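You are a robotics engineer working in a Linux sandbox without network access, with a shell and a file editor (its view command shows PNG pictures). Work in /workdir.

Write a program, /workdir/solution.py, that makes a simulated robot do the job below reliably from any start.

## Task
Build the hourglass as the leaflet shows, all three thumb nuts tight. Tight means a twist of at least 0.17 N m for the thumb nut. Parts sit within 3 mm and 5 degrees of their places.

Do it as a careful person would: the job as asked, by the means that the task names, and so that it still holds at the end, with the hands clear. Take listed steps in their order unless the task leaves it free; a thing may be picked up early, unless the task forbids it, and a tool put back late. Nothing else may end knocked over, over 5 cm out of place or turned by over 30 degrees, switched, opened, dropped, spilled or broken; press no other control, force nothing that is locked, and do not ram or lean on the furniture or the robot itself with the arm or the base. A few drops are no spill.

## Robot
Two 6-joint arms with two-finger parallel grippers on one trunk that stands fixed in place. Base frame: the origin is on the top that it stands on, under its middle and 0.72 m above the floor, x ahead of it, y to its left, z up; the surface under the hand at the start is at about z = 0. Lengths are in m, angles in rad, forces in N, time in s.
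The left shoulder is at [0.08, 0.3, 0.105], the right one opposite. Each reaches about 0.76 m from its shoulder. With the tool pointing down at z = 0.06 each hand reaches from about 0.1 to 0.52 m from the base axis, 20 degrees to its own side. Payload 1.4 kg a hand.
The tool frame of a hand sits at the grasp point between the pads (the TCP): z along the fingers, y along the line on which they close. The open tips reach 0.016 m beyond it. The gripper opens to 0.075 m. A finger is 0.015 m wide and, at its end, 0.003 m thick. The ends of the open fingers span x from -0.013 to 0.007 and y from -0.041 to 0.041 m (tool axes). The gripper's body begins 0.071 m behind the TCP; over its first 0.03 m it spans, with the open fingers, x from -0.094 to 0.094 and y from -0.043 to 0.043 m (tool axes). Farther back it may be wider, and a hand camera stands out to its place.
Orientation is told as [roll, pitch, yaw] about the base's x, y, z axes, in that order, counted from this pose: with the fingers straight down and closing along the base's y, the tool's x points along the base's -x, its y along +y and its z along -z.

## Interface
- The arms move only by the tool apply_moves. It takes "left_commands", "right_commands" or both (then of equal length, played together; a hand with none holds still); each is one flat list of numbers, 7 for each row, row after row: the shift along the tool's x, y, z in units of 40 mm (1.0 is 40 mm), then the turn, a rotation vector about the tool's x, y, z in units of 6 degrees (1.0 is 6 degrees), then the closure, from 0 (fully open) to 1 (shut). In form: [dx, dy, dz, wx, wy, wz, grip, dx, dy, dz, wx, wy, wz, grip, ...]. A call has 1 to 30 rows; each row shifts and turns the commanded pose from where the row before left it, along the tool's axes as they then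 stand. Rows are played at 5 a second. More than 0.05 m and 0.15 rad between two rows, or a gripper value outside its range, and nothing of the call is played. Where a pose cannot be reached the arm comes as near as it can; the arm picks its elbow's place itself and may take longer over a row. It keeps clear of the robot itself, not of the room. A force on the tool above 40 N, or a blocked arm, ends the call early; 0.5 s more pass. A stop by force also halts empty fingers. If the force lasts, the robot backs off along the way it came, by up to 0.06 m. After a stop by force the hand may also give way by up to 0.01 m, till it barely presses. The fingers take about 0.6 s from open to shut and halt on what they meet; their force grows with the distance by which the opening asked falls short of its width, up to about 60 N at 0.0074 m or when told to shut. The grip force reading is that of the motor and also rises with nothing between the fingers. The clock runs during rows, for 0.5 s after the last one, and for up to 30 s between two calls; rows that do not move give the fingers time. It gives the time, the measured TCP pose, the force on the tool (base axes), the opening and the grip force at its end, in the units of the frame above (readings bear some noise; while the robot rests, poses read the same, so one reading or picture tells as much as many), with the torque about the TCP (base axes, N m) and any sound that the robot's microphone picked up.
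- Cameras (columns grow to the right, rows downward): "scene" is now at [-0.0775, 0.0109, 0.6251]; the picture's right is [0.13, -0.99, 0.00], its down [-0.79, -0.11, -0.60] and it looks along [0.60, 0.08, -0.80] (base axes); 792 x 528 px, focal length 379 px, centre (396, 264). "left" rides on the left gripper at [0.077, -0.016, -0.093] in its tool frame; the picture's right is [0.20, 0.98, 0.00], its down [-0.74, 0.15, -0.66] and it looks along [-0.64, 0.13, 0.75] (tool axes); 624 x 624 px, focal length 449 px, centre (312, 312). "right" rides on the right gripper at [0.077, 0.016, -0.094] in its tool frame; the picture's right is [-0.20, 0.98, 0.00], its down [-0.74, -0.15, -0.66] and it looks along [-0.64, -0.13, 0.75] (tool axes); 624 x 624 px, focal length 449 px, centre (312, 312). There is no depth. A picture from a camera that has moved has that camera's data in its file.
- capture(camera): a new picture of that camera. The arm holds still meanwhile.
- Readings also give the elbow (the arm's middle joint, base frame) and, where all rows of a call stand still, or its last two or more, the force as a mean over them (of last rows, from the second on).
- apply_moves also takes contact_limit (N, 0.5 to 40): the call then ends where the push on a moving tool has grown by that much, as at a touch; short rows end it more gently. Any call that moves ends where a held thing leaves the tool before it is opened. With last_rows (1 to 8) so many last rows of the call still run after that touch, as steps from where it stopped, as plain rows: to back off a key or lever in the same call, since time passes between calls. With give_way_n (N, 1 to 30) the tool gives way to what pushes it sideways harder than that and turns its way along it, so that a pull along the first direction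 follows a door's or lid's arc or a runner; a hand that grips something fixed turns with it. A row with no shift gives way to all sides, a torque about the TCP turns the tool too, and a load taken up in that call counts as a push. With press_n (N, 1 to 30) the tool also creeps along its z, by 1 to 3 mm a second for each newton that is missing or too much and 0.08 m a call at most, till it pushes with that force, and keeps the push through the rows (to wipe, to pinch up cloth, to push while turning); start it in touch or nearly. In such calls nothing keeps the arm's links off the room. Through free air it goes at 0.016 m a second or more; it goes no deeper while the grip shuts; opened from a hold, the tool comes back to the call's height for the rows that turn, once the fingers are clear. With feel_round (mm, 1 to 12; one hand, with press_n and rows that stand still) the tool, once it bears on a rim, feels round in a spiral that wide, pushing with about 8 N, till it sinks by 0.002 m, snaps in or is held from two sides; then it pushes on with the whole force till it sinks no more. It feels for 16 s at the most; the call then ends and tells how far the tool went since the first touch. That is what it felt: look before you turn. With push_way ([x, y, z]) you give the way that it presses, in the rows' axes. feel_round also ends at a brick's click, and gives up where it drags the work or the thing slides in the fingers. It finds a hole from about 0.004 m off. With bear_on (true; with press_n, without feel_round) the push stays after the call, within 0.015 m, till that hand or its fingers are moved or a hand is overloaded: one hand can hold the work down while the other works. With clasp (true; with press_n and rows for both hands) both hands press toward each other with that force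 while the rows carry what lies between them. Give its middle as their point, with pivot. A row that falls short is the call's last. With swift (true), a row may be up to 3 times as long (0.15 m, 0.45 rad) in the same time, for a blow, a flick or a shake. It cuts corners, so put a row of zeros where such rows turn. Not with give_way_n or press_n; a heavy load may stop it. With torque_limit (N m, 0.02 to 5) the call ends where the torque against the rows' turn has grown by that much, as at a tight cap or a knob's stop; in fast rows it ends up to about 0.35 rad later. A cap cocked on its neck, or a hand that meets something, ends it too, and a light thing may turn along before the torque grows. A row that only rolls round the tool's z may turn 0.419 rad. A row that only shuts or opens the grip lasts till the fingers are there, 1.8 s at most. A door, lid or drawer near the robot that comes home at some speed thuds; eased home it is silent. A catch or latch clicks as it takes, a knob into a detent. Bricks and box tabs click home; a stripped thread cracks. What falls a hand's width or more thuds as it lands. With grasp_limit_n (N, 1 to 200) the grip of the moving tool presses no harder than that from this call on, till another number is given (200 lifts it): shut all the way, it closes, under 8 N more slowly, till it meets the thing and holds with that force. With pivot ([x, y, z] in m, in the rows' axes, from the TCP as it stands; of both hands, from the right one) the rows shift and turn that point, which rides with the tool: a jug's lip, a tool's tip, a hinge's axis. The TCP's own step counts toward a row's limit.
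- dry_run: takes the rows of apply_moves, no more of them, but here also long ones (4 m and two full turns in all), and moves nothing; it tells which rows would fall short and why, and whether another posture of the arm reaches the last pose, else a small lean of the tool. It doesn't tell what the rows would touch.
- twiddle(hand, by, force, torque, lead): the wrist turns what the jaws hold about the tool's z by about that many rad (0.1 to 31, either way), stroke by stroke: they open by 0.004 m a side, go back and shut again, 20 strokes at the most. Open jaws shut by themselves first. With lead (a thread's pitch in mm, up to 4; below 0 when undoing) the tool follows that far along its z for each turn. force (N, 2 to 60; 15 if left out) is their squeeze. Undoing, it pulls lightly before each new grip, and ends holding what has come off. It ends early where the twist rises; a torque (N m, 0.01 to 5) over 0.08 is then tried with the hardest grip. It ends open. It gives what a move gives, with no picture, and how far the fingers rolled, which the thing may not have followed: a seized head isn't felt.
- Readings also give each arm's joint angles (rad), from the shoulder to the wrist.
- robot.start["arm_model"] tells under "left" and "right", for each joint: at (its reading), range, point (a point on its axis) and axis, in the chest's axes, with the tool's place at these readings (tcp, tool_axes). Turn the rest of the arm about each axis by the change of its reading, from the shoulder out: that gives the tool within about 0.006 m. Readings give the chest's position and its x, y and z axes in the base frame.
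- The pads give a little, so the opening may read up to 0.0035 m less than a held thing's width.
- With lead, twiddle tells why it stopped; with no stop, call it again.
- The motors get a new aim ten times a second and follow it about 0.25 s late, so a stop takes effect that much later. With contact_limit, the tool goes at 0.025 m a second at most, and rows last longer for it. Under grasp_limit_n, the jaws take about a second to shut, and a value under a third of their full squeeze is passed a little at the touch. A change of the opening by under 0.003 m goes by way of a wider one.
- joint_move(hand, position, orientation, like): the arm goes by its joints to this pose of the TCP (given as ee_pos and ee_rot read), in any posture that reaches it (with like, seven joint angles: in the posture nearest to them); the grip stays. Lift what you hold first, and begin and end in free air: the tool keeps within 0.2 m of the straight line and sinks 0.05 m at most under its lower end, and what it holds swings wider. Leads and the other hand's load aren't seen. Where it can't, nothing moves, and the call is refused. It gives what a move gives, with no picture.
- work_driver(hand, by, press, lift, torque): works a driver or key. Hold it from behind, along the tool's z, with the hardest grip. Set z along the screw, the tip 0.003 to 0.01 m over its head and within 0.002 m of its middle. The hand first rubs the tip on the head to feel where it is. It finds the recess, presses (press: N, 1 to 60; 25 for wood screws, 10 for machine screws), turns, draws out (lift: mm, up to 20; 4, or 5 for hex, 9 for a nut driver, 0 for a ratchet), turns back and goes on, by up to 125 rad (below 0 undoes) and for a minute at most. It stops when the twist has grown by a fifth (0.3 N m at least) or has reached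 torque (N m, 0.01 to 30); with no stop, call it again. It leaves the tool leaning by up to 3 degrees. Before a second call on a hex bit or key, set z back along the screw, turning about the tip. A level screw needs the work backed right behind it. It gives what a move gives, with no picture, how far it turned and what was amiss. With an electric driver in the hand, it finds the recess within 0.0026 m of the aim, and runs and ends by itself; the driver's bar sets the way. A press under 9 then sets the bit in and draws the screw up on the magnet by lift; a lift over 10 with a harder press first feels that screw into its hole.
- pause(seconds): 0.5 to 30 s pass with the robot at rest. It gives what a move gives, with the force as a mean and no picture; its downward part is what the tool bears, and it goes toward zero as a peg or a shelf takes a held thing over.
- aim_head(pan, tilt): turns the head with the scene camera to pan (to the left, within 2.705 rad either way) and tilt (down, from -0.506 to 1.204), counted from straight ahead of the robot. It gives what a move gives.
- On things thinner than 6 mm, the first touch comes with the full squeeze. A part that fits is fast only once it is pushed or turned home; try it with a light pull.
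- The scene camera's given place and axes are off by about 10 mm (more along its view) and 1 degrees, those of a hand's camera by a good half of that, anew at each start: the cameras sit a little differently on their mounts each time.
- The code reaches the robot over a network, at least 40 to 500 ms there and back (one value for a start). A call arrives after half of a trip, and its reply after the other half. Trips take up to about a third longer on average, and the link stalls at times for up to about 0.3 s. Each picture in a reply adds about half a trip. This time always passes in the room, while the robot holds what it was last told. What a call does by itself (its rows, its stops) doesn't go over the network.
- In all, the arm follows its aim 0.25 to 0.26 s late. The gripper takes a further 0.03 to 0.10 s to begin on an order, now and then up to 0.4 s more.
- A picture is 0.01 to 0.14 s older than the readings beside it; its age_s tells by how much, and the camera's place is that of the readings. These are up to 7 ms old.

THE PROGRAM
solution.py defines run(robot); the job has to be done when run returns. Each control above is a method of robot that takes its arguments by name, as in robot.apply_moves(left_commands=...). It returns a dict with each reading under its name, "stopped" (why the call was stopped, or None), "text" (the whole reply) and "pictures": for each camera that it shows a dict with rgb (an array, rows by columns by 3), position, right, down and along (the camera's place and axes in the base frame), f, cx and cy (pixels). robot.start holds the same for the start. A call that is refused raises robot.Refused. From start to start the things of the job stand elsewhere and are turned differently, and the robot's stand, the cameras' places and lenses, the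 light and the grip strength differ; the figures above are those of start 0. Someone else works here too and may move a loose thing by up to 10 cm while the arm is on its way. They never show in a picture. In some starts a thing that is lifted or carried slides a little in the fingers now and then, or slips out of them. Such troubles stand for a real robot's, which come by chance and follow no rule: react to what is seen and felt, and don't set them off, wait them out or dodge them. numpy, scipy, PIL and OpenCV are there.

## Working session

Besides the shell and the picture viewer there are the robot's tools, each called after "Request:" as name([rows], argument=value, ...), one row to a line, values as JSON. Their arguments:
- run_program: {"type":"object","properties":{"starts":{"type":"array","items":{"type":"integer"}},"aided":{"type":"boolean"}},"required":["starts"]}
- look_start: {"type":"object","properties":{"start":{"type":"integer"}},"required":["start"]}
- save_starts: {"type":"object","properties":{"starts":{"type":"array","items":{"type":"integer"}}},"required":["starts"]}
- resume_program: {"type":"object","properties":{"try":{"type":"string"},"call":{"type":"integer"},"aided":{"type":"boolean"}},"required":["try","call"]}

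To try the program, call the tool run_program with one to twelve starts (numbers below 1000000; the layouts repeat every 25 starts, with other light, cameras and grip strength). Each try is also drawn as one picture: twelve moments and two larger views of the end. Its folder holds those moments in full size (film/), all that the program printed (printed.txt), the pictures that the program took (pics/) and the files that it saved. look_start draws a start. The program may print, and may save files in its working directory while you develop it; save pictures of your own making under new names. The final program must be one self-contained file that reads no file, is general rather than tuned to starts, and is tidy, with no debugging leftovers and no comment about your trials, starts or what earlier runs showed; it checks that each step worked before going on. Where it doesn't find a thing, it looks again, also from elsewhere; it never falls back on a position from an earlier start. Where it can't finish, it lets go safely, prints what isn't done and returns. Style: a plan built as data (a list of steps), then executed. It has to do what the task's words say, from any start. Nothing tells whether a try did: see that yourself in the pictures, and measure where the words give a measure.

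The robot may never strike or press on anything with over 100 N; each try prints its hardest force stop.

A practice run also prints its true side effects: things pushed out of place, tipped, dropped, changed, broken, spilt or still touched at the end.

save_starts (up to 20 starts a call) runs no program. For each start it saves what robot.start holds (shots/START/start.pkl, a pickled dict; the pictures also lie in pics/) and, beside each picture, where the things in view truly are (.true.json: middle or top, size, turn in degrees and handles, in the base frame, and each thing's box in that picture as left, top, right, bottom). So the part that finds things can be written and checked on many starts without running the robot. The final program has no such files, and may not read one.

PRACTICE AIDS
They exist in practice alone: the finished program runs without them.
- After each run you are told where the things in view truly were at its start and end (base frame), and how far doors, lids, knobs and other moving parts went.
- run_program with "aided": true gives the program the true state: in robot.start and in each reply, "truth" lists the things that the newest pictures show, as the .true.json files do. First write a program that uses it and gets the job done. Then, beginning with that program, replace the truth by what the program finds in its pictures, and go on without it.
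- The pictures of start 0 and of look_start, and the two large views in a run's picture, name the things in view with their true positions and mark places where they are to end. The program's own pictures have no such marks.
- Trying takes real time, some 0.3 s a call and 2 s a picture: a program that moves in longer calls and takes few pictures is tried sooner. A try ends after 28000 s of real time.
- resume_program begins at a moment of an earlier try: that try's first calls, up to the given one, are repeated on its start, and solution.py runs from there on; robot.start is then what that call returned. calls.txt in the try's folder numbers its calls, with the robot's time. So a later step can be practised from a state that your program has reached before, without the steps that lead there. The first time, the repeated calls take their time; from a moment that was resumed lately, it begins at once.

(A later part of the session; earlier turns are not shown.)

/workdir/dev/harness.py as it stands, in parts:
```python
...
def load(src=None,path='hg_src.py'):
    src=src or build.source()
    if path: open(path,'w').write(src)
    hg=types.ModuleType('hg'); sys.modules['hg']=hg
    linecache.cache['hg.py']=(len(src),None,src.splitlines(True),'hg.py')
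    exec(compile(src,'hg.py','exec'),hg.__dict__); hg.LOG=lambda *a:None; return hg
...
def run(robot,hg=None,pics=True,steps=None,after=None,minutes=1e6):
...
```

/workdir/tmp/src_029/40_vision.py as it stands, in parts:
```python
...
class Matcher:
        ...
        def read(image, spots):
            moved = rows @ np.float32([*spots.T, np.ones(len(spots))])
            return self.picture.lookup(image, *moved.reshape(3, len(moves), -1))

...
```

Request:
run_program(starts=[100,101,102,103,104,105,106,107,108,109,110,111])

```text
start 100: the program ran to its end; ended at 1275 s after 723 calls; force stops 0; side effects: none; picture: runs/029_start100/film.png
truly, at the start (base frame, m): marble foot middle [0.356, 0.19, 0.092], turned -112.0 degrees; glass bulb middle [0.593, 0.213, 0.076], turned 16.0 degrees; cork ring middle [0.158, 0.25, 0.006], turned -25.0 degrees; cork ring middle [0.549, 0.163, 0.006], turned -129.0 degrees; marble top middle [0.286, -0.039, 0.006], turned -135.0 degrees; brass collar middle [0.131, 0.069, 0.013], turned 111.0 degrees; brass collar middle [0.256, 0.12, 0.013], turned 30.0 degrees; walnut column middle [0.557, 0.375, 0.067], turned -151.0 degrees; brass collar middle [0.249, 0.055, 0.013], turned 42.0 degrees; walnut column middle [0.505, 0.346, 0.067], turned -151.0 degrees; thumb nut middle [0.183, 0.127, 0.009], turned -101.0 degrees; thumb nut middle [0.502, 0.099, 0.009], turned -64.0 degrees; thumb nut middle [0.386, 0.025, 0.009], turned -85.0 degrees; parts board middle [0.577, 0.341, 0.012], turned -151.0 degrees; leaflet middle [0.553, -0.04, 0.133], turned -135.0 degrees; faux plant middle [0.704, 0.527, 0.105], turned -135.0 degrees
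truly, at the end (base frame, m): marble foot middle [0.356, 0.19, 0.092], turned -113.0 degrees; glass bulb middle [0.358, 0.191, 0.09], turned 52.0 degrees; cork ring middle [0.101, 0.29, 0.006], turned -25.0 degrees; cork ring middle [0.357, 0.19, 0.019], turned 171.0 degrees; marble top middle [0.286, -0.039, 0.006], turned -135.0 degrees; brass collar middle [0.131, 0.069, 0.013], turned 111.0 degrees; walnut column middle [0.61, 0.405, 0.067], turned -151.0 degrees; brass collar middle [0.256, 0.12, 0.013], turned 30.0 degrees; walnut column middle [0.557, 0.375, 0.067], turned -151.0 degrees; brass collar middle [0.249, 0.055, 0.013], turned 42.0 degrees; walnut column middle [0.505, 0.346, 0.067], turned -151.0 degrees; thumb nut middle [0.183, 0.127, 0.009], turned -101.0 degrees; thumb nut middle [0.502, 0.099, 0.009], turned -64.0 degrees; thumb nut middle [0.386, 0.025, 0.009], turned -85.0 degrees; leaflet middle [0.553, -0.04, 0.133], turned -135.0 degrees
  a cork ring is nowhere to be seen; trying again
  a cork ring is nowhere to be seen; trying again
  a cork ring is nowhere to be seen; trying again
  a cork ring is nowhere to be seen; trying again
  a cork ring is nowhere to be seen; trying again
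  a cork ring is nowhere to be seen; trying again
  a cork ring is nowhere to be seen; trying again
  a cork ring is nowhere to be seen; trying again
  a cork ring is nowhere to be seen; trying again
Stopped: a cork ring is nowhere to be seen. Not done: put the other cork ring on the bulb; put a collar on rod 1; put a collar on rod 2; put a collar on rod 3; put a column on rod 1; put a column on rod 2; put a column on rod 3; put the marble top on; screw a thumb nut onto rod 1; screw a thumb nut onto rod 2; screw a thumb nut onto rod 3; tighten the thumb nut on rod 1; tighten the thumb nut on rod 2; tighten the thumb nut on rod 3.

start 101: the program ran to its end; ended at 2556 s after 1456 calls; force stops 0; side effects: none; picture: runs/029_start101/film.png
truly, at the start (base frame, m): marble foot middle [0.412, 0.139, 0.092], turned 120.0 degrees; glass bulb middle [0.538, 0.43, 0.076], turned 76.0 degrees; cork ring middle [0.443, 0.397, 0.006], turned 58.0 degrees; cork ring middle [0.214, 0.429, 0.006], turned 154.0 degrees; marble top middle [0.195, -0.092, 0.006], turned -69.0 degrees; brass collar middle [0.216, 0.261, 0.013], turned 86.0 degrees; walnut column middle [0.574, 0.337, 0.067], turned -138.0 degrees; brass collar middle [0.335, 0.322, 0.013], turned 37.0 degrees; walnut column middle [0.529, 0.297, 0.067], turned -138.0 degrees; brass collar middle [0.36, -0.044, 0.013], turned -47.0 degrees; walnut column middle [0.485, 0.257, 0.067], turned -138.0 degrees; thumb nut middle [0.293, 0.364, 0.009], turned -102.0 degrees; thumb nut middle [0.278, 0.17, 0.009], turned 81.0 degrees; thumb nut middle [0.085, 0.151, 0.009], turned 111.0 degrees; leaflet middle [0.54, -0.042, 0.133], turned -135.0 degrees
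truly, at the end (base frame, m): marble foot middle [0.412, 0.139, 0.092], turned 119.0 degrees; glass bulb middle [0.411, 0.139, 0.09], turned 81.0 degrees; cork ring middle [0.411, 0.139, 0.161], turned -177.0 degrees; marble top middle [0.411, 0.139, 0.167], turned -1.0 degrees; brass collar middle [0.367, 0.115, 0.03], turned 71.0 degrees; walnut column middle [0.456, 0.112, 0.102], turned -121.0 degrees; brass collar middle [0.413, 0.191, 0.03], turned 27.0 degrees; walnut column middle [0.367, 0.115, 0.102], turned -116.0 degrees; brass collar middle [0.455, 0.113, 0.03], turned -37.0 degrees; walnut column middle [0.413, 0.19, 0.102], turned 173.0 degrees; thumb nut middle [0.367, 0.115, 0.182], turned -55.0 degrees; thumb nut middle [0.413, 0.19, 0.182], turned 39.0 degrees; thumb nut middle [0.456, 0.113, 0.182], turned 97.0 degrees; leaflet middle [0.54, -0.042, 0.133], turned -135.0 degrees
  the glass bulb doesn't sit right; trying again
  the left arm was stopped: stopped in row 8 (left hand): the held thing left the tool; the commanded pose is now the measured one; trying again
  the brass collar was not where it had been seen; trying again
  the left arm was stopped: stopped in row 19 (left hand): the held thing left the tool; the commanded pose is now the measured one; trying again
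The hourglass is built.

start 102: the program ran to its end; ended at 2574 s after 1597 calls; force stops 0; side effects: none; picture: runs/029_start102/film.png
truly, at the start (base frame, m): marble foot middle [0.47, 0.15, 0.092], turned -45.0 degrees; glass bulb middle [0.745, 0.26, 0.076], turned -124.0 degrees; cork ring middle [0.302, 0.406, 0.006], turned 11.0 degrees; cork ring middle [0.403, 0.381, 0.006], turned 156.0 degrees; marble top middle [0.133, 0.115, 0.006], turned -67.0 degrees; brass collar middle [0.365, 0.319, 0.013], turned -114.0 degrees; walnut column middle [0.627, 0.364, 0.067], turned -152.0 degrees; brass collar middle [0.378, -0.16, 0.013], turned 85.0 degrees; walnut column middle [0.575, 0.336, 0.067], turned -152.0 degrees; brass collar middle [0.291, 0.264, 0.013], turned 164.0 degrees; walnut column middle [0.522, 0.307, 0.067], turned -152.0 degrees; thumb nut middle [0.398, 0.042, 0.009], turned -43.0 degrees; thumb nut middle [0.298, 0.174, 0.009], turned -174.0 degrees; thumb nut middle [0.283, 0.095, 0.009], turned -123.0 degrees; parts board middle [0.594, 0.301, 0.012], turned -152.0 degrees; leaflet middle [0.601, -0.037, 0.133], turned -134.0 degrees
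truly, at the end (base frame, m): marble foot middle [0.48, 0.168, 0.092], turned -66.0 degrees; glass bulb middle [0.48, 0.166, 0.09], turned 136.0 degrees; cork ring middle [0.481, 0.166, 0.161], turned 0.0 degrees; marble top middle [0.481, 0.167, 0.167], turned 54.0 degrees; brass collar middle [0.527, 0.188, 0.03], turned -133.0 degrees; walnut column middle [0.475, 0.117, 0.102], turned -121.0 degrees; brass collar middle [0.475, 0.117, 0.03], turned 84.0 degrees; walnut column middle [0.438, 0.197, 0.102], turned 134.0 degrees; brass collar middle [0.439, 0.198, 0.03], turned 177.0 degrees; walnut column middle [0.527, 0.188, 0.102], turned -103.0 degrees; thumb nut middle [0.475, 0.117, 0.182], turned -51.0 degrees; thumb nut middle [0.527, 0.188, 0.182], turned -128.0 degrees; thumb nut middle [0.439, 0.197, 0.182], turned -76.0 degrees
  the cork ring was not where it had been seen; trying again
  the left arm was stopped: out of reach; trying again
  the left arm was stopped: out of reach; trying again
The hourglass is built.

start 103: the program ran to its end; ended at 787 s after 445 calls; force stops 0; side effects: none; picture: runs/029_start103/film.png
truly, at the start (base frame, m): marble foot middle [0.396, 0.142, 0.092], turned -129.0 degrees; glass bulb middle [0.475, 0.387, 0.076], turned 29.0 degrees; cork ring middle [0.391, 0.322, 0.006], turned -102.0 degrees; marble top middle [0.18, -0.062, 0.006], turned -145.0 degrees; brass collar middle [0.279, 0.006, 0.013], turned -124.0 degrees; walnut column middle [0.59, 0.307, 0.067], turned -137.0 degrees; brass collar middle [0.161, 0.104, 0.013], turned -153.0 degrees; walnut column middle [0.546, 0.266, 0.067], turned -137.0 degrees; brass collar middle [0.357, -0.038, 0.013], turned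 -46.0 degrees; walnut column middle [0.502, 0.225, 0.067], turned -137.0 degrees; thumb nut middle [0.288, 0.215, 0.009], turned 49.0 degrees; thumb nut middle [0.239, 0.039, 0.009], turned 64.0 degrees; thumb nut middle [0.086, 0.031, 0.009], turned -148.0 degrees; parts board middle [0.573, 0.237, 0.012], turned -137.0 degrees; leaflet middle [0.573, -0.068, 0.133], turned -135.0 degrees; faux plant middle [0.704, 0.456, 0.105], turned -135.0 degrees
truly, at the end (base frame, m): marble foot middle [0.397, 0.144, 0.092], turned -128.0 degrees; glass bulb middle [0.396, 0.144, 0.09], turned 22.0 degrees; cork ring middle [0.629, 0.425, 0.006], turned -148.0 degrees; cork ring middle [0.396, 0.144, 0.019], turned 14.0 degrees; marble top middle [0.18, -0.062, 0.006], turned -145.0 degrees; brass collar middle [0.279, 0.006, 0.013], turned -124.0 degrees; walnut column middle [0.59, 0.307, 0.067], turned -137.0 degrees; brass collar middle [0.161, 0.104, 0.013], turned -153.0 degrees; walnut column middle [0.546, 0.266, 0.067], turned -137.0 degrees; brass collar middle [0.357, -0.038, 0.013], turned -46.0 degrees; walnut column middle [0.502, 0.225, 0.067], turned -137.0 degrees; thumb nut middle [0.288, 0.215, 0.009], turned 49.0 degrees; thumb nut middle [0.239, 0.039, 0.009], turned 64.0 degrees; thumb nut middle [0.086, 0.031, 0.009], turned -148.0 degrees
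  the cork ring doesn't drop into the recess; trying again
  the cork ring was not where it had been seen; trying again
  no cork ring can be taken as it lies; trying again
  no cork ring can be taken as it lies; trying again
  no cork ring can be taken as it lies; trying again
  no cork ring can be taken as it lies; trying again
  no cork ring can be taken as it lies; trying again
  no cork ring can be taken as it lies; trying again
  no cork ring can be taken as it lies; trying again
Stopped: no cork ring can be taken as it lies. Not done: put the other cork ring on the bulb; put a collar on rod 1; put a collar on rod 2; put a collar on rod 3; put a column on rod 1; put a column on rod 2; put a column on rod 3; put the marble top on; screw a thumb nut onto rod 1; screw a thumb nut onto rod 2; screw a thumb nut onto rod 3; tighten the thumb nut on rod 1; tighten the thumb nut on rod 2; tighten the thumb nut on rod 3.

start 104: the program ran to its end; ended at 1878 s after 1135 calls; force stops 0; side effects: none; picture: runs/029_start104/film.png
truly, at the start (base frame, m): marble foot middle [0.375, 0.424, 0.092], turned -167.0 degrees; glass bulb middle [0.511, 0.091, 0.055], turned 20.0 degrees; cork ring middle [0.204, 0.052, 0.006], turned -137.0 degrees; cork ring middle [0.269, 0.331, 0.006], turned 61.0 degrees; marble top middle [0.113, -0.165, 0.006], turned 140.0 degrees; brass collar middle [0.28, 0.099, 0.013], turned 73.0 degrees; walnut column middle [0.441, 0.265, 0.067], turned -137.0 degrees; brass collar middle [0.218, 0.123, 0.013], turned 70.0 degrees; walnut column middle [0.398, 0.224, 0.067], turned -137.0 degrees; brass collar middle [0.092, 0.09, 0.013], turned -105.0 degrees; walnut column middle [0.354, 0.183, 0.067], turned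 -137.0 degrees; thumb nut middle [0.133, 0.142, 0.009], turned 1.0 degrees; thumb nut middle [0.251, 0.257, 0.009], turned -81.0 degrees; thumb nut middle [0.359, 0.056, 0.009], turned -43.0 degrees; parts board middle [0.425, 0.195, 0.012], turned -137.0 degrees; leaflet middle [0.528, -0.062, 0.133], turned -136.0 degrees
truly, at the end (base frame, m): marble foot middle [0.375, 0.424, 0.092], turned -167.0 degrees; glass bulb middle [0.376, 0.424, 0.09], turned 82.0 degrees; cork ring middle [0.376, 0.424, 0.161], turned -28.0 degrees; marble top middle [0.225, 0.298, 0.016], turned -4.0 degrees; walnut column middle [0.386, 0.374, 0.102], turned -49.0 degrees; brass collar middle [0.387, 0.374, 0.031], turned -114.0 degrees; walnut column middle [0.412, 0.458, 0.102], turned -129.0 degrees; thumb nut middle [0.133, 0.142, 0.009], turned 1.0 degrees; thumb nut middle [0.359, 0.056, 0.009], turned -43.0 degrees; leaflet middle [0.528, -0.062, 0.133], turned -136.0 degrees
  the foot is not where it had been seen; trying again
  the left arm was stopped: stopped in row 19 (left hand): the held thing left the tool; the commanded pose is now the measured one; trying again
  a marble top is nowhere to be seen; trying again
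  a marble top is nowhere to be seen; trying again
  a marble top is nowhere to be seen; trying again
  a marble top is nowhere to be seen; trying again
  a marble top is nowhere to be seen; trying again
  a marble top is nowhere to be seen; trying again
  a marble top is nowhere to be seen; trying again
Stopped: a marble top is nowhere to be seen. Not done: put the marble top on; screw a thumb nut onto rod 1; screw a thumb nut onto rod 2; screw a thumb nut onto rod 3; tighten the thumb nut on rod 1; tighten the thumb nut on rod 2; tighten the thumb nut on rod 3.

start 105: the program ran to its end; ended at 2577 s after 1544 calls; force stops 0; side effects: none; picture: runs/029_start105/film.png
truly, at the start (base frame, m): marble foot middle [0.421, 0.176, 0.092], turned -9.0 degrees; glass bulb middle [0.568, 0.122, 0.076], turned -41.0 degrees; cork ring middle [0.294, 0.383, 0.006], turned -26.0 degrees; cork ring middle [0.348, 0.311, 0.006], turned 122.0 degrees; marble top middle [0.33, -0.067, 0.006], turned -135.0 degrees; brass collar middle [0.282, 0.242, 0.013], turned -142.0 degrees; walnut column middle [0.646, 0.41, 0.067], turned -153.0 degrees; brass collar middle [0.206, 0.027, 0.013], turned -142.0 degrees; walnut column middle [0.592, 0.383, 0.067], turned -153.0 degrees; brass collar middle [0.193, 0.244, 0.013], turned 169.0 degrees; walnut column middle [0.539, 0.355, 0.067], turned -153.0 degrees; thumb nut middle [0.297, 0.072, 0.009], turned 94.0 degrees; thumb nut middle [0.19, -0.114, 0.009], turned -87.0 degrees; thumb nut middle [0.197, 0.097, 0.009], turned -94.0 degrees; parts board middle [0.61, 0.347, 0.012], turned -153.0 degrees; leaflet middle [0.602, -0.059, 0.133], turned -135.0 degrees
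truly, at the end (base frame, m): marble foot middle [0.421, 0.176, 0.092], turned -9.0 degrees; glass bulb middle [0.421, 0.178, 0.09], turned -20.0 degrees; cork ring middle [0.421, 0.177, 0.161], turned -175.0 degrees; marble top middle [0.421, 0.175, 0.167], turned -130.0 degrees; brass collar middle [0.373, 0.158, 0.03], turned -59.0 degrees; walnut column middle [0.461, 0.144, 0.102], turned 179.0 degrees; brass collar middle [0.428, 0.226, 0.03], turned -104.0 degrees; walnut column middle [0.373, 0.158, 0.102], turned 171.0 degrees; brass collar middle [0.461, 0.143, 0.03], turned -118.0 degrees; walnut column middle [0.429, 0.226, 0.102], turned -172.0 degrees; thumb nut middle [0.429, 0.226, 0.182], turned 146.0 degrees; thumb nut middle [0.46, 0.144, 0.182], turned -35.0 degrees; thumb nut middle [0.373, 0.158, 0.182], turned -30.0 degrees
The hourglass is built.

start 106: the program ran to its end; ended at 3115 s after 1682 calls; force stops 0; side effects: hg nut2 is still touched; picture: runs/029_start106/film.png
truly, at the start (base frame, m): marble foot middle [0.351, 0.192, 0.092], turned -42.0 degrees; glass bulb middle [0.602, 0.408, 0.076], turned -60.0 degrees; cork ring middle [0.346, 0.479, 0.006], turned -93.0 degrees; cork ring middle [0.45, 0.368, 0.006], turned -99.0 degrees; marble top middle [0.196, -0.111, 0.006], turned 126.0 degrees; brass collar middle [0.212, 0.251, 0.013], turned 125.0 degrees; walnut column middle [0.537, 0.339, 0.067], turned -135.0 degrees; brass collar middle [0.422, 0.046, 0.013], turned -116.0 degrees; walnut column middle [0.495, 0.297, 0.067], turned -135.0 degrees; brass collar middle [0.12, 0.151, 0.013], turned 88.0 degrees; walnut column middle [0.453, 0.255, 0.067], turned -135.0 degrees; thumb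 nut middle [0.283, 0.337, 0.009], turned -97.0 degrees; thumb nut middle [0.278, 0.007, 0.009], turned -48.0 degrees; thumb nut middle [0.132, 0.251, 0.009], turned -85.0 degrees; leaflet middle [0.551, -0.041, 0.133], turned -134.0 degrees
truly, at the end (base frame, m): marble foot middle [0.351, 0.193, 0.092], turned -42.0 degrees; glass bulb middle [0.351, 0.194, 0.09], turned -133.0 degrees; cork ring middle [0.351, 0.194, 0.019], turned -149.0 degrees; cork ring middle [0.352, 0.193, 0.161], turned -145.0 degrees; marble top middle [0.351, 0.193, 0.167], turned -163.0 degrees; brass collar middle [0.301, 0.203, 0.031], turned -170.0 degrees; walnut column middle [0.367, 0.144, 0.102], turned -178.0 degrees; brass collar middle [0.385, 0.231, 0.031], turned -162.0 degrees; walnut column middle [0.301, 0.203, 0.102], turned -116.0 degrees; brass collar middle [0.367, 0.144, 0.031], turned 28.0 degrees; walnut column middle [0.386, 0.231, 0.102], turned -172.0 degrees; thumb nut middle [0.301, 0.203, 0.182], turned -79.0 degrees; thumb nut middle [0.385, 0.231, 0.182], turned -47.0 degrees; thumb nut middle [0.359, 0.143, 0.193], turned -176.0 degrees; leaflet middle [0.551, -0.041, 0.133], turned -134.0 degrees; parts board middle [0.522, 0.269, 0.012], turned -135.0 degrees
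  the cork ring was not where it had been seen; trying again
  the right arm was stopped: stopped in row 7 (right hand): the held thing left the tool; the commanded pose is now the measured one; trying again
  the left arm was stopped: stopped in row 19 (left hand): the held thing left the tool; the commanded pose is now the measured one; trying again
Out of time.

start 107: the program ran to its end; ended at 1001 s after 523 calls; force stops 0; side effects: none; picture: runs/029_start107/film.png
truly, at the start (base frame, m): marble foot middle [0.299, -0.064, 0.092], turned -85.0 degrees; glass bulb middle [0.381, 0.39, 0.027], turned 155.0 degrees; cork ring middle [0.291, 0.056, 0.006], turned 11.0 degrees; cork ring middle [0.144, 0.009, 0.006], turned 118.0 degrees; marble top middle [0.354, -0.367, 0.006], turned 92.0 degrees; brass collar middle [0.324, -0.177, 0.013], turned 154.0 degrees; walnut column middle [0.298, 0.281, 0.067], turned -123.0 degrees; brass collar middle [0.413, -0.097, 0.013], turned 134.0 degrees; walnut column middle [0.266, 0.23, 0.067], turned -123.0 degrees; brass collar middle [0.022, -0.184, 0.013], turned -32.0 degrees; walnut column middle [0.233, 0.18, 0.067], turned -123.0 degrees; thumb nut middle [0.151, -0.137, 0.009], turned -146.0 degrees; thumb nut middle [0.198, -0.066, 0.009], turned -92.0 degrees; thumb nut middle [0.125, -0.082, 0.009], turned -157.0 degrees; parts board middle [0.299, 0.209, 0.012], turned -123.0 degrees; faux plant middle [0.275, 0.421, 0.105], turned -90.0 degrees
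truly, at the end (base frame, m): marble foot middle [0.299, -0.064, 0.092], turned -85.0 degrees; glass bulb middle [0.299, -0.065, 0.09], turned 92.0 degrees; cork ring middle [0.299, -0.065, 0.019], turned -13.0 degrees; cork ring middle [0.299, -0.064, 0.161], turned 43.0 degrees; marble top middle [0.354, -0.367, 0.006], turned 92.0 degrees; brass collar middle [0.35, -0.059, 0.031], turned 125.0 degrees; walnut column middle [0.298, 0.281, 0.067], turned -123.0 degrees; brass collar middle [0.27, -0.022, 0.031], turned -179.0 degrees; walnut column middle [0.266, 0.23, 0.067], turned -123.0 degrees; brass collar middle [0.022, -0.184, 0.013], turned -32.0 degrees; walnut column middle [0.233, 0.18, 0.067], turned -123.0 degrees; thumb nut middle [0.151, -0.137, 0.009], turned -146.0 degrees; thumb nut middle [0.198, -0.066, 0.009], turned -92.0 degrees; thumb nut middle [0.125, -0.082, 0.009], turned -157.0 degrees; planter liner middle [0.195, 0.535, 0.033], turned -90.0 degrees; faux plant middle [0.275, 0.421, 0.105], turned -90.0 degrees
  the glass bulb was not where it had been seen; trying again
  the glass bulb was not where it had been seen; trying again
  there is no free way for the left arm; trying again
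  there is no free way for the left arm; trying again
  there is no free way for the left arm; trying again
  there is no free way for the left arm; trying again
  there is no free way for the left arm; trying again
  there is no free way for the left arm; trying again
  there is no free way for the left arm; trying again
  there is no free way for the left arm; trying again
Stopped: there is no free way for the left arm. Not done: put a collar on rod 3; put a column on rod 1; put a column on rod 2; put a column on rod 3; put the marble top on; screw a thumb nut onto rod 1; screw a thumb nut onto rod 2; screw a thumb nut onto rod 3; tighten the thumb nut on rod 1; tighten the thumb nut on rod 2; tighten the thumb nut on rod 3.

start 108: the program ran to its end; ended at 435 s after 199 calls; force stops 0; side effects: none; picture: runs/029_start108/film.png
truly, at the start (base frame, m): marble foot middle [0.455, 0.172, 0.092], turned -146.0 degrees; glass bulb middle [0.816, 0.199, 0.027], turned 31.0 degrees; cork ring middle [0.431, 0.367, 0.006], turned -123.0 degrees; cork ring middle [0.423, 0.51, 0.006], turned -168.0 degrees; marble top middle [0.296, -0.047, 0.006], turned -149.0 degrees; brass collar middle [0.608, 0.139, 0.013], turned -154.0 degrees; walnut column middle [0.693, 0.375, 0.067], turned -151.0 degrees; brass collar middle [0.416, 0.018, 0.013], turned -72.0 degrees; walnut column middle [0.641, 0.346, 0.067], turned -151.0 degrees; brass collar middle [0.336, 0.258, 0.013], turned 179.0 degrees; walnut column middle [0.588, 0.317, 0.067], turned -151.0 degrees; thumb nut middle [0.21, 0.226, 0.009], turned -85.0 degrees; thumb nut middle [0.169, 0.045, 0.009], turned -24.0 degrees; thumb nut middle [0.258, 0.187, 0.009], turned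 3.0 degrees; parts board middle [0.66, 0.311, 0.012], turned -151.0 degrees; leaflet middle [0.632, -0.024, 0.133], turned -135.0 degrees
truly, at the end (base frame, m): marble foot middle [0.455, 0.172, 0.092], turned -146.0 degrees; glass bulb middle [0.816, 0.199, 0.027], turned 31.0 degrees; cork ring middle [0.456, 0.172, 0.019], turned -139.0 degrees; cork ring middle [0.423, 0.51, 0.006], turned -168.0 degrees; marble top middle [0.296, -0.047, 0.006], turned -149.0 degrees; brass collar middle [0.608, 0.139, 0.013], turned -154.0 degrees; walnut column middle [0.693, 0.375, 0.067], turned -151.0 degrees; brass collar middle [0.416, 0.018, 0.013], turned -72.0 degrees; walnut column middle [0.641, 0.346, 0.067], turned -151.0 degrees; brass collar middle [0.336, 0.258, 0.013], turned 179.0 degrees; walnut column middle [0.588, 0.317, 0.067], turned -151.0 degrees; thumb nut middle [0.21, 0.226, 0.009], turned -85.0 degrees; thumb nut middle [0.169, 0.045, 0.009], turned -24.0 degrees; thumb nut middle [0.258, 0.187, 0.009], turned 3.0 degrees
  no glass bulb can be taken as it lies; trying again
  no glass bulb can be taken as it lies; trying again
  no glass bulb can be taken as it lies; trying again
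  no glass bulb can be taken as it lies; trying again
  no glass bulb can be taken as it lies; trying again
  no glass bulb can be taken as it lies; trying again
  no glass bulb can be taken as it lies; trying again
  no glass bulb can be taken as it lies; trying again
Stopped: no glass bulb can be taken as it lies. Not done: stand the bulb in the ring; put the other cork ring on the bulb; put a collar on rod 1; put a collar on rod 2; put a collar on rod 3; put a column on rod 1; put a column on rod 2; put a column on rod 3; put the marble top on; screw a thumb nut onto rod 1; screw a thumb nut onto rod 2; screw a thumb nut onto rod 3; tighten the thumb nut on rod 1; tighten the thumb nut on rod 2; tighten the thumb nut on rod 3.

start 109: the program ran to its end; ended at 3103 s after 1808 calls; force stops 0; side effects: none; picture: runs/029_start109/film.png
truly, at the start (base frame, m): marble foot middle [0.422, 0.226, 0.092], turned 145.0 degrees; glass bulb middle [0.634, 0.259, 0.084], turned 55.0 degrees; cork ring middle [0.459, 0.47, 0.006], turned 51.0 degrees; cork ring middle [0.496, 0.056, 0.006], turned -128.0 degrees; marble top middle [0.356, -0.023, 0.006], turned -147.0 degrees; brass collar middle [0.295, 0.326, 0.013], turned -59.0 degrees; walnut column middle [0.635, 0.425, 0.067], turned -124.0 degrees; brass collar middle [0.227, -0.06, 0.013], turned -100.0 degrees; walnut column middle [0.602, 0.375, 0.067], turned -124.0 degrees; brass collar middle [0.47, 0.104, 0.013], turned 23.0 degrees; walnut column middle [0.568, 0.325, 0.067], turned -124.0 degrees; thumb nut middle [0.201, 0.024, 0.009], turned 150.0 degrees; thumb nut middle [0.436, 0.371, 0.009], turned 16.0 degrees; thumb nut middle [0.208, 0.287, 0.009], turned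 -162.0 degrees; leaflet middle [0.645, -0.026, 0.133], turned -134.0 degrees
truly, at the end (base frame, m): marble foot middle [0.423, 0.227, 0.092], turned 144.0 degrees; glass bulb middle [0.424, 0.225, 0.09], turned 69.0 degrees; cork ring middle [0.424, 0.226, 0.161], turned -44.0 degrees; cork ring middle [0.423, 0.226, 0.019], turned -81.0 degrees; marble top middle [0.424, 0.227, 0.167], turned -96.0 degrees; brass collar middle [0.394, 0.186, 0.031], turned -78.0 degrees; walnut column middle [0.393, 0.186, 0.102], turned -123.0 degrees; walnut column middle [0.402, 0.273, 0.102], turned 171.0 degrees; brass collar middle [0.403, 0.274, 0.031], turned -13.0 degrees; thumb nut middle [0.402, 0.274, 0.182], turned -161.0 degrees; thumb nut middle [0.474, 0.222, 0.182], turned -19.0 degrees; thumb nut middle [0.179, 0.314, 0.009], turned -109.0 degrees
  the right arm was stopped: out of reach; trying again
  the left arm was stopped: stopped in row 9 (left hand): the held thing left the tool; the commanded pose is now the measured one; trying again
  the left arm was stopped: stopped in row 12 (left hand): the held thing left the tool; the commanded pose is now the measured one; trying again
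  the left arm was stopped: stopped in row 7 (left hand): the held thing left the tool; the commanded pose is now the measured one; trying again
  no thumb nut can be taken as it lies; trying again
  no thumb nut can be taken as it lies; trying again
  no thumb nut can be taken as it lies; trying again
  no thumb nut can be taken as it lies; trying again
  no thumb nut can be taken as it lies; trying again
  no thumb nut can be taken as it lies; trying again
  no thumb nut can be taken as it lies; trying again
  no thumb nut can be taken as it lies; trying again
Stopped: no thumb nut can be taken as it lies. Not done: screw a thumb nut onto rod 3; tighten the thumb nut on rod 1; tighten the thumb nut on rod 2; tighten the thumb nut on rod 3.

start 110: the program ran to its end; ended at 2789 s after 1404 calls; force stops 0; side effects: none; picture: runs/029_start110/film.png
truly, at the start (base frame, m): marble foot middle [0.386, 0.1, 0.092], turned 152.0 degrees; glass bulb middle [0.61, 0.173, 0.076], turned -81.0 degrees; cork ring middle [0.234, 0.238, 0.006], turned -50.0 degrees; cork ring middle [0.476, 0.45, 0.006], turned 105.0 degrees; marble top middle [0.315, -0.219, 0.006], turned 131.0 degrees; brass collar middle [0.423, 0.292, 0.013], turned -21.0 degrees; walnut column middle [0.543, 0.298, 0.067], turned -133.0 degrees; brass collar middle [0.188, 0.203, 0.013], turned 175.0 degrees; walnut column middle [0.502, 0.254, 0.067], turned -133.0 degrees; brass collar middle [0.206, -0.023, 0.013], turned -64.0 degrees; walnut column middle [0.462, 0.21, 0.067], turned -133.0 degrees; thumb nut middle [0.091, -0.027, 0.009], turned -112.0 degrees; thumb nut middle [0.36, -0.047, 0.009], turned -132.0 degrees; thumb nut middle [0.19, 0.07, 0.009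], turned -113.0 degrees; parts board middle [0.532, 0.227, 0.012], turned -133.0 degrees; leaflet middle [0.629, -0.03, 0.133], turned -135.0 degrees
truly, at the end (base frame, m): marble foot middle [0.386, 0.101, 0.092], turned 149.0 degrees; glass bulb middle [0.386, 0.103, 0.09], turned -141.0 degrees; cork ring middle [0.386, 0.102, 0.019], turned 111.0 degrees; cork ring middle [0.386, 0.102, 0.161], turned 17.0 degrees; marble top middle [0.386, 0.102, 0.167], turned 148.0 degrees; brass collar middle [0.437, 0.1, 0.03], turned -62.0 degrees; walnut column middle [0.359, 0.058, 0.102], turned -60.0 degrees; brass collar middle [0.36, 0.058, 0.03], turned 170.0 degrees; walnut column middle [0.361, 0.146, 0.102], turned 139.0 degrees; brass collar middle [0.362, 0.145, 0.03], turned -14.0 degrees; walnut column middle [0.437, 0.1, 0.102], turned -126.0 degrees; thumb nut middle [0.359, 0.058, 0.182], turned -13.0 degrees; thumb nut middle [0.437, 0.1, 0.182], turned -156.0 degrees; thumb nut middle [0.362, 0.146, 0.182], turned -32.0 degrees
  the brass collar was not where it had been seen; trying again
  the left arm was stopped: out of reach; trying again
  there is no free way for the left arm; trying again
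The hourglass is built.

start 111: the program ran to its end; ended at 2870 s after 1676 calls; force stops 0; side effects: none; picture: runs/029_start111/film.png
truly, at the start (base frame, m): marble foot middle [0.449, 0.129, 0.092], turned 140.0 degrees; glass bulb middle [0.554, 0.388, 0.027], turned -69.0 degrees; cork ring middle [0.426, 0.325, 0.006], turned -139.0 degrees; cork ring middle [0.242, 0.13, 0.006], turned 61.0 degrees; marble top middle [0.344, -0.008, 0.006], turned -138.0 degrees; brass collar middle [0.505, 0.028, 0.013], turned -170.0 degrees; walnut column middle [0.589, 0.349, 0.067], turned -107.0 degrees; brass collar middle [0.235, 0.22, 0.013], turned 56.0 degrees; walnut column middle [0.572, 0.291, 0.067], turned -107.0 degrees; brass collar middle [0.139, 0.078, 0.013], turned -108.0 degrees; walnut column middle [0.554, 0.234, 0.067], turned -107.0 degrees; thumb nut middle [0.19, 0.058, 0.009], turned -49.0 degrees; thumb nut middle [0.367, 0.214, 0.009], turned 118.0 degrees; thumb nut middle [0.149, 0.006, 0.009], turned 79.0 degrees; parts board middle [0.61, 0.28, 0.012], turned -107.0 degrees; leaflet middle [0.64, -0.027, 0.133], turned -135.0 degrees
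truly, at the end (base frame, m): marble foot middle [0.449, 0.13, 0.092], turned 138.0 degrees; glass bulb middle [0.451, 0.129, 0.09], turned -174.0 degrees; cork ring middle [0.45, 0.13, 0.161], turned -141.0 degrees; cork ring middle [0.45, 0.13, 0.019], turned -51.0 degrees; marble top middle [0.448, 0.13, 0.167], turned -102.0 degrees; brass collar middle [0.433, 0.178, 0.03], turned 107.0 degrees; walnut column middle [0.414, 0.092, 0.102], turned -139.0 degrees; brass collar middle [0.415, 0.092, 0.03], turned 161.0 degrees; walnut column middle [0.434, 0.178, 0.102], turned -161.0 degrees; thumb nut middle [0.433, 0.178, 0.182], turned 21.0 degrees; thumb nut middle [0.499, 0.119, 0.182], turned 113.0 degrees; thumb nut middle [0.415, 0.092, 0.182], turned 131.0 degrees
The hourglass is built.
```

```bash
cd /workdir; ls -la runs/029_start100 | head -12; cat > dev/replay.py <<'E'
"""python3 dev/replay.py 029_start100 [srcdir] : replays record.pkl through the harness, in the run's folder"""
import sys,os,glob; sys.path.insert(0,'/workdir/dev')
import harness, pickle, cv2, numpy as np
os.chdir('/workdir/runs/'+sys.argv[1])
src='\n\n'.join(open(f).read().rstrip('\n')+'\n' for f in sorted(glob.glob('/workdir/%s/*.py'%(sys.argv[2] if len(sys.argv)>2 else 'tmp/src_029'))))
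class Replay:
    class Refused(Exception): pass
    def __init__(s): s.f=open('record.pkl','rb'); s.start=pickle.load(s.f)
    def __getattr__(s,name):
        def call(**kw):
            n,a,r=pickle.load(s.f)
            if n!=name: raise RuntimeError('diverged: %s vs %s'%(name,n))
            if isinstance(r,str): raise s.Refused(r)
            for shot in r['pictures'].values(): shot['rgb']=cv2.imdecode(shot['rgb'],1)
            return r
        return call
harness.run(Replay(),harness.load(src))
E
(for s in 103 100 104; do python3 dev/replay.py 029_start$s > tmp/rp$s.txt 2>&1; done &) ; (for s in 107 109 110 102; do python3 dev/replay.py 029_start$s > tmp/rp$s.txt 2>&1; done &) ; cat src/90_scout*
```

```text
total 98128
drwxr-xr-x   4 agent agent     4096 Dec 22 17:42 .
drwxr-xr-x 134 agent agent     4096 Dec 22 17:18 ..
-rw-r--r--   1 agent agent    15597 Jan  1  1970 calls.txt
drwxr-xr-x   2 agent agent     4096 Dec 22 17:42 film
-rw-r--r--   1 agent agent  1351410 Jan  1  1970 film.png
drwxr-xr-x   2 agent agent    20480 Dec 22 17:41 pics
-rw-r--r--   1 agent agent      888 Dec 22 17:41 printed.txt
-rw-r--r--   1 agent agent 98913252 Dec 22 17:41 record.pkl
-rw-r--r--   1 agent agent   158406 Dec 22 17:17 solution.py
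# ---------------------------------------------------------------- scouting

CLEAR_RAYS = unit(np.array([[0, -0.28, 1], [0, -0.52, 1], [-0.4, -0.45, 1], [0.4, -0.45, 1]]))
SEARCH_ORDER = (FOOT, TOP, LEAFLET, PLANT, COLUMN, BOARD, BULB, CORK, COLLAR, NUT)
PARKED = np.array([0.0, -0.22, 1.2, 1.5, 0.0, 0.0])
TABLE_SPOTS = np.array(list(itertools.product(np.arange(-0.05, 0.85, 0.05),
                                              np.arange(-0.9, 0.9, 0.05), [0.01])))


class Scout:
    """Brings the cameras to where they can see what is needed."""

    def __init__(self, world, movers):
        self.world, self.movers = world, movers
        self.parked, self.calibrated, self.at_work = set(), set(), None
        self.hopes = np.ones(len(TABLE_SPOTS))   # that something there has been overlooked

    def lift_hands(self):
        self.world.take_in("scene", self.world.robot.start["pictures"]["scene"])
        self.comb(SEARCH_ORDER[:4])
        for mover in self.movers.values():
            mover.rise()

    def survey(self):
        """Finds the parts, first with the head's camera and then from nearer by."""
        world = self.world
        self.sweep_head(SEARCH_ORDER[:7], (0.7, -0.7))
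        for mover in self.movers.values():
            self.park(mover)
        self.sweep_head(SEARCH_ORDER, (-0.55, 0.1, 0.7))
        if not world.foot.found:
            self.search(FOOT)
        mover = self.nearest(world.foot.middle)
        with contextlib.suppress(Trouble):
            self.ready(next(other for other in self.movers.values() if other is not mover))
        self.ready(mover)
        for thing in world.found():
            if thing.found and not thing.seen_near and thing.shape not in SCENERY:
                if norm(thing.middle - mover.arm.base) < 0.75:
                    self.view(mover, thing.middle, 0.3, thing)
                    self.comb(SEARCH_ORDER)
        for thing in world.things:
            if not thing.found and thing.shape not in SCENERY:
                with contextlib.suppress(Trouble):
                    self.search(thing.shape)

    def nearest(self, point):
        """The arm for looking at a point; one that is at work is preferred."""
        return min(self.movers.values(), key=lambda mover: norm(point - mover.arm.base)
                   + 0.1 * (mover in self.parked) - 0.15 * (mover in self.calibrated))

    def make_way(self, mover):
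        for other in self.movers.values():
            if other is not mover:
                self.park(other)
        self.parked.discard(mover)
        self.at_work = mover

    def ready(self, mover):
        """Clears the other arm away, and learns this one's errors if they are not known."""
        self.make_way(mover)
        eyes = []
        for views in range(8 * (mover not in self.calibrated)):
            self.view(mover, self.world.foot.middle, 0.3, self.world.foot, eyes)
            self.comb(SEARCH_ORDER)
            if views >= 2 and mover.arm.knows_tips and self.world.sees(self.world.foot):
                self.calibrated.add(mover)
                break
            if not self.world.foot.found:
                break
        if mover not in self.calibrated:
            raise Trouble("the hand's camera doesn't make out the foot")

    def park(self, mover):
        """Folds an arm up and turns it aside."""
        if mover in self.parked:
            return
        postures = np.tile(PARKED, (14, 1))
        postures[:, 0] = mover.arm.sign * np.arange(14) * 0.11
        clear = mover.room().clearance(postures)
        mover.travel(postures[(clear + 10 * MM * abs(postures[:, 0])).argmax()])
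        self.parked.add(mover)

    def glance(self, point):
        """Looks at a point with the head's camera."""
        way = point - self.world.head.pose[:3, 3]
        self.world.robot.aim_head(pan=float(heading(way)),
                                  tilt=float(min(np.arctan2(-way[2], norm(way[:2])), 1.2)))
        self.world.look("scene")

    def sweep_head(self, shapes, pans):
        for pan in pans:
            self.world.robot.aim_head(pan=pan, tilt=0.9)
            self.world.look("scene")
            self.comb(shapes)

    def comb(self, shapes, fallen=(), around=None):
        """Forgets what is not where it was, and searches the last picture for these shapes."""
        world = self.world
        for thing in world.found():
            built_on = thing is world.foot and world.bulb.fitted
            if thing.parent is world.base and not built_on:
                if thing.misses > min(thing.sightings - 1, 1) or world.is_false(thing):
                    world.forget(thing)
        for shape in shapes:
            columns = [thing.middle for thing in world.loose(COLUMN)]
            if shape is not BOARD:
                world.discover(shape, around=around)
            elif columns:
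                world.discover(shape, around=np.median(columns, 0))
            if shape in fallen or shape is BULB and world.pictures > 3:
                world.discover(shape, True, around)
        if NUT in fallen:
            world.discover_on_top()
        spots = carry(inverse(world.camera.pose), TABLE_SPOTS)
        seen = world.matcher(None).visible(spots)
        self.hopes[seen] *= np.clip(1.3 * norm(spots[seen]) - 0.25, 0.15, 0.9)

    def view(self, mover, point, distance, thing=None, eyes=None):
        """Looks at a point with a hand's camera, from elsewhere than the eyes listed."""
        eyes = [] if eyes is None else eyes

        def dislike(rays):
            return 8 * (rays[:, 2] + 0.75) ** 2 + sum(
                9 * np.exp(-norm(rays - unit(point - eye)) / 0.4) for eye in eyes)

        gap = None if mover.arm.knows_tips else FULL_GAP
        posture = self.vantage(mover, point, distance, dislike, [thing], gap)
        if posture is not None:
            self.make_way(mover)
            with contextlib.suppress(Barred):
                mover.travel(posture, gap)
        self.world.look(mover.arm.side)
        eyes.append(mover.arm.camera.pose[:3, 3])

    def study(self, nut):
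        """Tells from several sides how a nut lies; from any one side it looks much alike.

        One that is in line with a rod can only be upright.
        """
        world, mover, eyes = self.world, self.nearest(nut.middle), []
        rests, totals = nut_rests(nut.parent is world.foot), 0.0
        for views in range(1, 6):
            nut.loosen(doubt(2))
            self.view(mover, nut.middle, 0.16, nut, eyes)
            sightings = world.try_rests(nut, nut.middle, rests, MARKED_NUT)
            totals = totals + np.array([sighting.support for sighting in sightings])
            middle = (nut.pose_in(world.foot) @ shift(z=NUT.height / 2))[:2, 3]
            best = 0 if norm(RODS - middle).min() < 6 * MM else totals.argmax()
            if views >= 3 and totals[best] > 1.8 and sightings[best].support > 0.6:
                world.lay(nut, rests[best], sightings[best])
                self.view(mover, nut.middle, 0.16, nut, eyes[-1:])
                break
        nut.doubtful = False

    def watch(self, mover, point):
        """Brings the other hand's camera to see from the side what this hand does at a point."""
        view = unit((point - mover.arm.camera.pose[:3, 3]) * [1, 1, 0])

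        def dislike(rays):
            return 30 * (rays @ view) ** 2 + 20 * (rays[:, 2] + 0.35) ** 2

        for other in self.calibrated - {mover}:
            posture = self.vantage(other, point, 0.22, dislike, [self.world.foot, mover.arm.held])
            if posture is not None:
                self.parked.discard(other)
                with contextlib.suppress(Trouble):
                    other.travel(posture)

    def eyes(self):
        """The cameras of the hands that are not parked, that of the hand at work first."""
        movers = [mover for mover in self.movers.values() if mover not in self.parked]
        return [mover.arm.side for mover in sorted(movers, key=lambda mover: mover is not self.at_work)]

    def vantage(self, mover, point, distance, dislike, things, gap=None):
        """A posture from which the hand's camera sees the things at a point, if there is one."""
        arm = mover.arm
        axes, spots, sizes = np.indices((len(HAND_AXES), len(CLEAR_RAYS), 4)).reshape(3, -1)
        cameras, scales = (HAND_AXES @ arm.camera.local)[axes], 1.3 ** sizes
        rays = dot(cameras[:, :3, :3], CLEAR_RAYS[spots, None])
        cameras[:, :3, 3] = point - rays * distance * scales[:, None]
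        tools = cameras @ inverse(arm.camera.local)
        postures, spare = arm.solve(tools)
        costs = (6 * scales + 2 * norm((postures - arm.joints) * LEVERS) + 2 * (spots > 0)
                 + dislike(rays) + 100 * np.maximum(0.2 - tools[:, 2, 3], 0) ** 1.5
                 + 10 * np.maximum(abs(postures[:, 0]) - 1.2, 0)
                 + np.where((spare > 0.08) & (tools[:, 2, 3] > 0.12), 0, np.inf))
        ranking = costs.argsort()[:np.isfinite(costs).sum()]
        for best in ranking[:300], ranking[300::len(ranking) // 600 + 1]:
            clear = mover.room(gap).clearance(postures[best]) if len(best) else np.zeros(1)
            if clear.max() > 8 * MM:
                break
        else:
            return None
        wanted = 20 * MM if mover in self.calibrated else 45 * MM
        costs = costs[best] + 1000 * np.maximum(wanted - clear, 0) + 100 * (clear <= 8 * MM)
        screens = [(solid, other.pose) for other in self.world.found() if other not in things
                   for solid in other.shape.solids]
        screens += [(solid, other.frames[link] @ local) for other in self.world.arms.values()
                    if other.held for _, link, local, solid in other.body(other.gap)]
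        for solid, pose in screens:
            local = carry(inverse(pose), np.vstack([point, cameras[best, :3, 3]]))
            costs += 4 * solid.crosses(local[0], local[1:], 8 * MM)
        return postures[best[costs.argmin()]]

    def search(self, shape, around=None):
        """Looks where it is most likely to be, until one more thing of this shape is found."""
        world = self.world
        missing = sum(not thing.found for thing in world.all_of(shape))
        self.hopes = np.maximum(self.hopes / self.hopes[world.in_reach(TABLE_SPOTS)].max(), 0.02)
        if around is not None:
            self.hopes += 10 * np.exp(-(norm(TABLE_SPOTS[:, :2] - around[:2]) / 0.12) ** 2)
        eyes = []
        on_top = ["top"] * (shape is NUT and world.top.fitted)
        for eye in on_top + 3 * ["hand"] * world.foot.found + on_top + 3 * ["head"] + 9 * ["hand"]:
            spot = self.likeliest_spot(shape)
            if eye == "top":
                spot = world.top.middle
                self.view(self.nearest(spot), spot, 0.2, world.top, eyes)
            elif eye == "head":
                for mover in self.movers.values():
                    self.park(mover)
                self.glance(spot)
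            else:
                self.view(self.nearest(spot), spot, 0.33, eyes=eyes)
            self.hopes[norm(TABLE_SPOTS - spot) < 0.1] *= 0.5
            self.comb(SEARCH_ORDER, fallen=[shape])
            if sum(not thing.found for thing in world.all_of(shape)) < missing:
                return
        raise Trouble(f"a {shape.name} is nowhere to be seen")

    def likeliest_spot(self, shape):
        world = self.world
        middle = np.mean(world.bench, 0) if world.bench else np.array([0.35, 0, 0])
        odds = (self.hopes * world.in_reach(TABLE_SPOTS, spread_of(shape))
                * np.exp(-(norm(TABLE_SPOTS - middle) / 0.3) ** 2))
        nearness = np.exp(-(norm(TABLE_SPOTS - TABLE_SPOTS[:, None]) / 0.1) ** 2)
        return TABLE_SPOTS[(nearness @ odds).argmax()]
```

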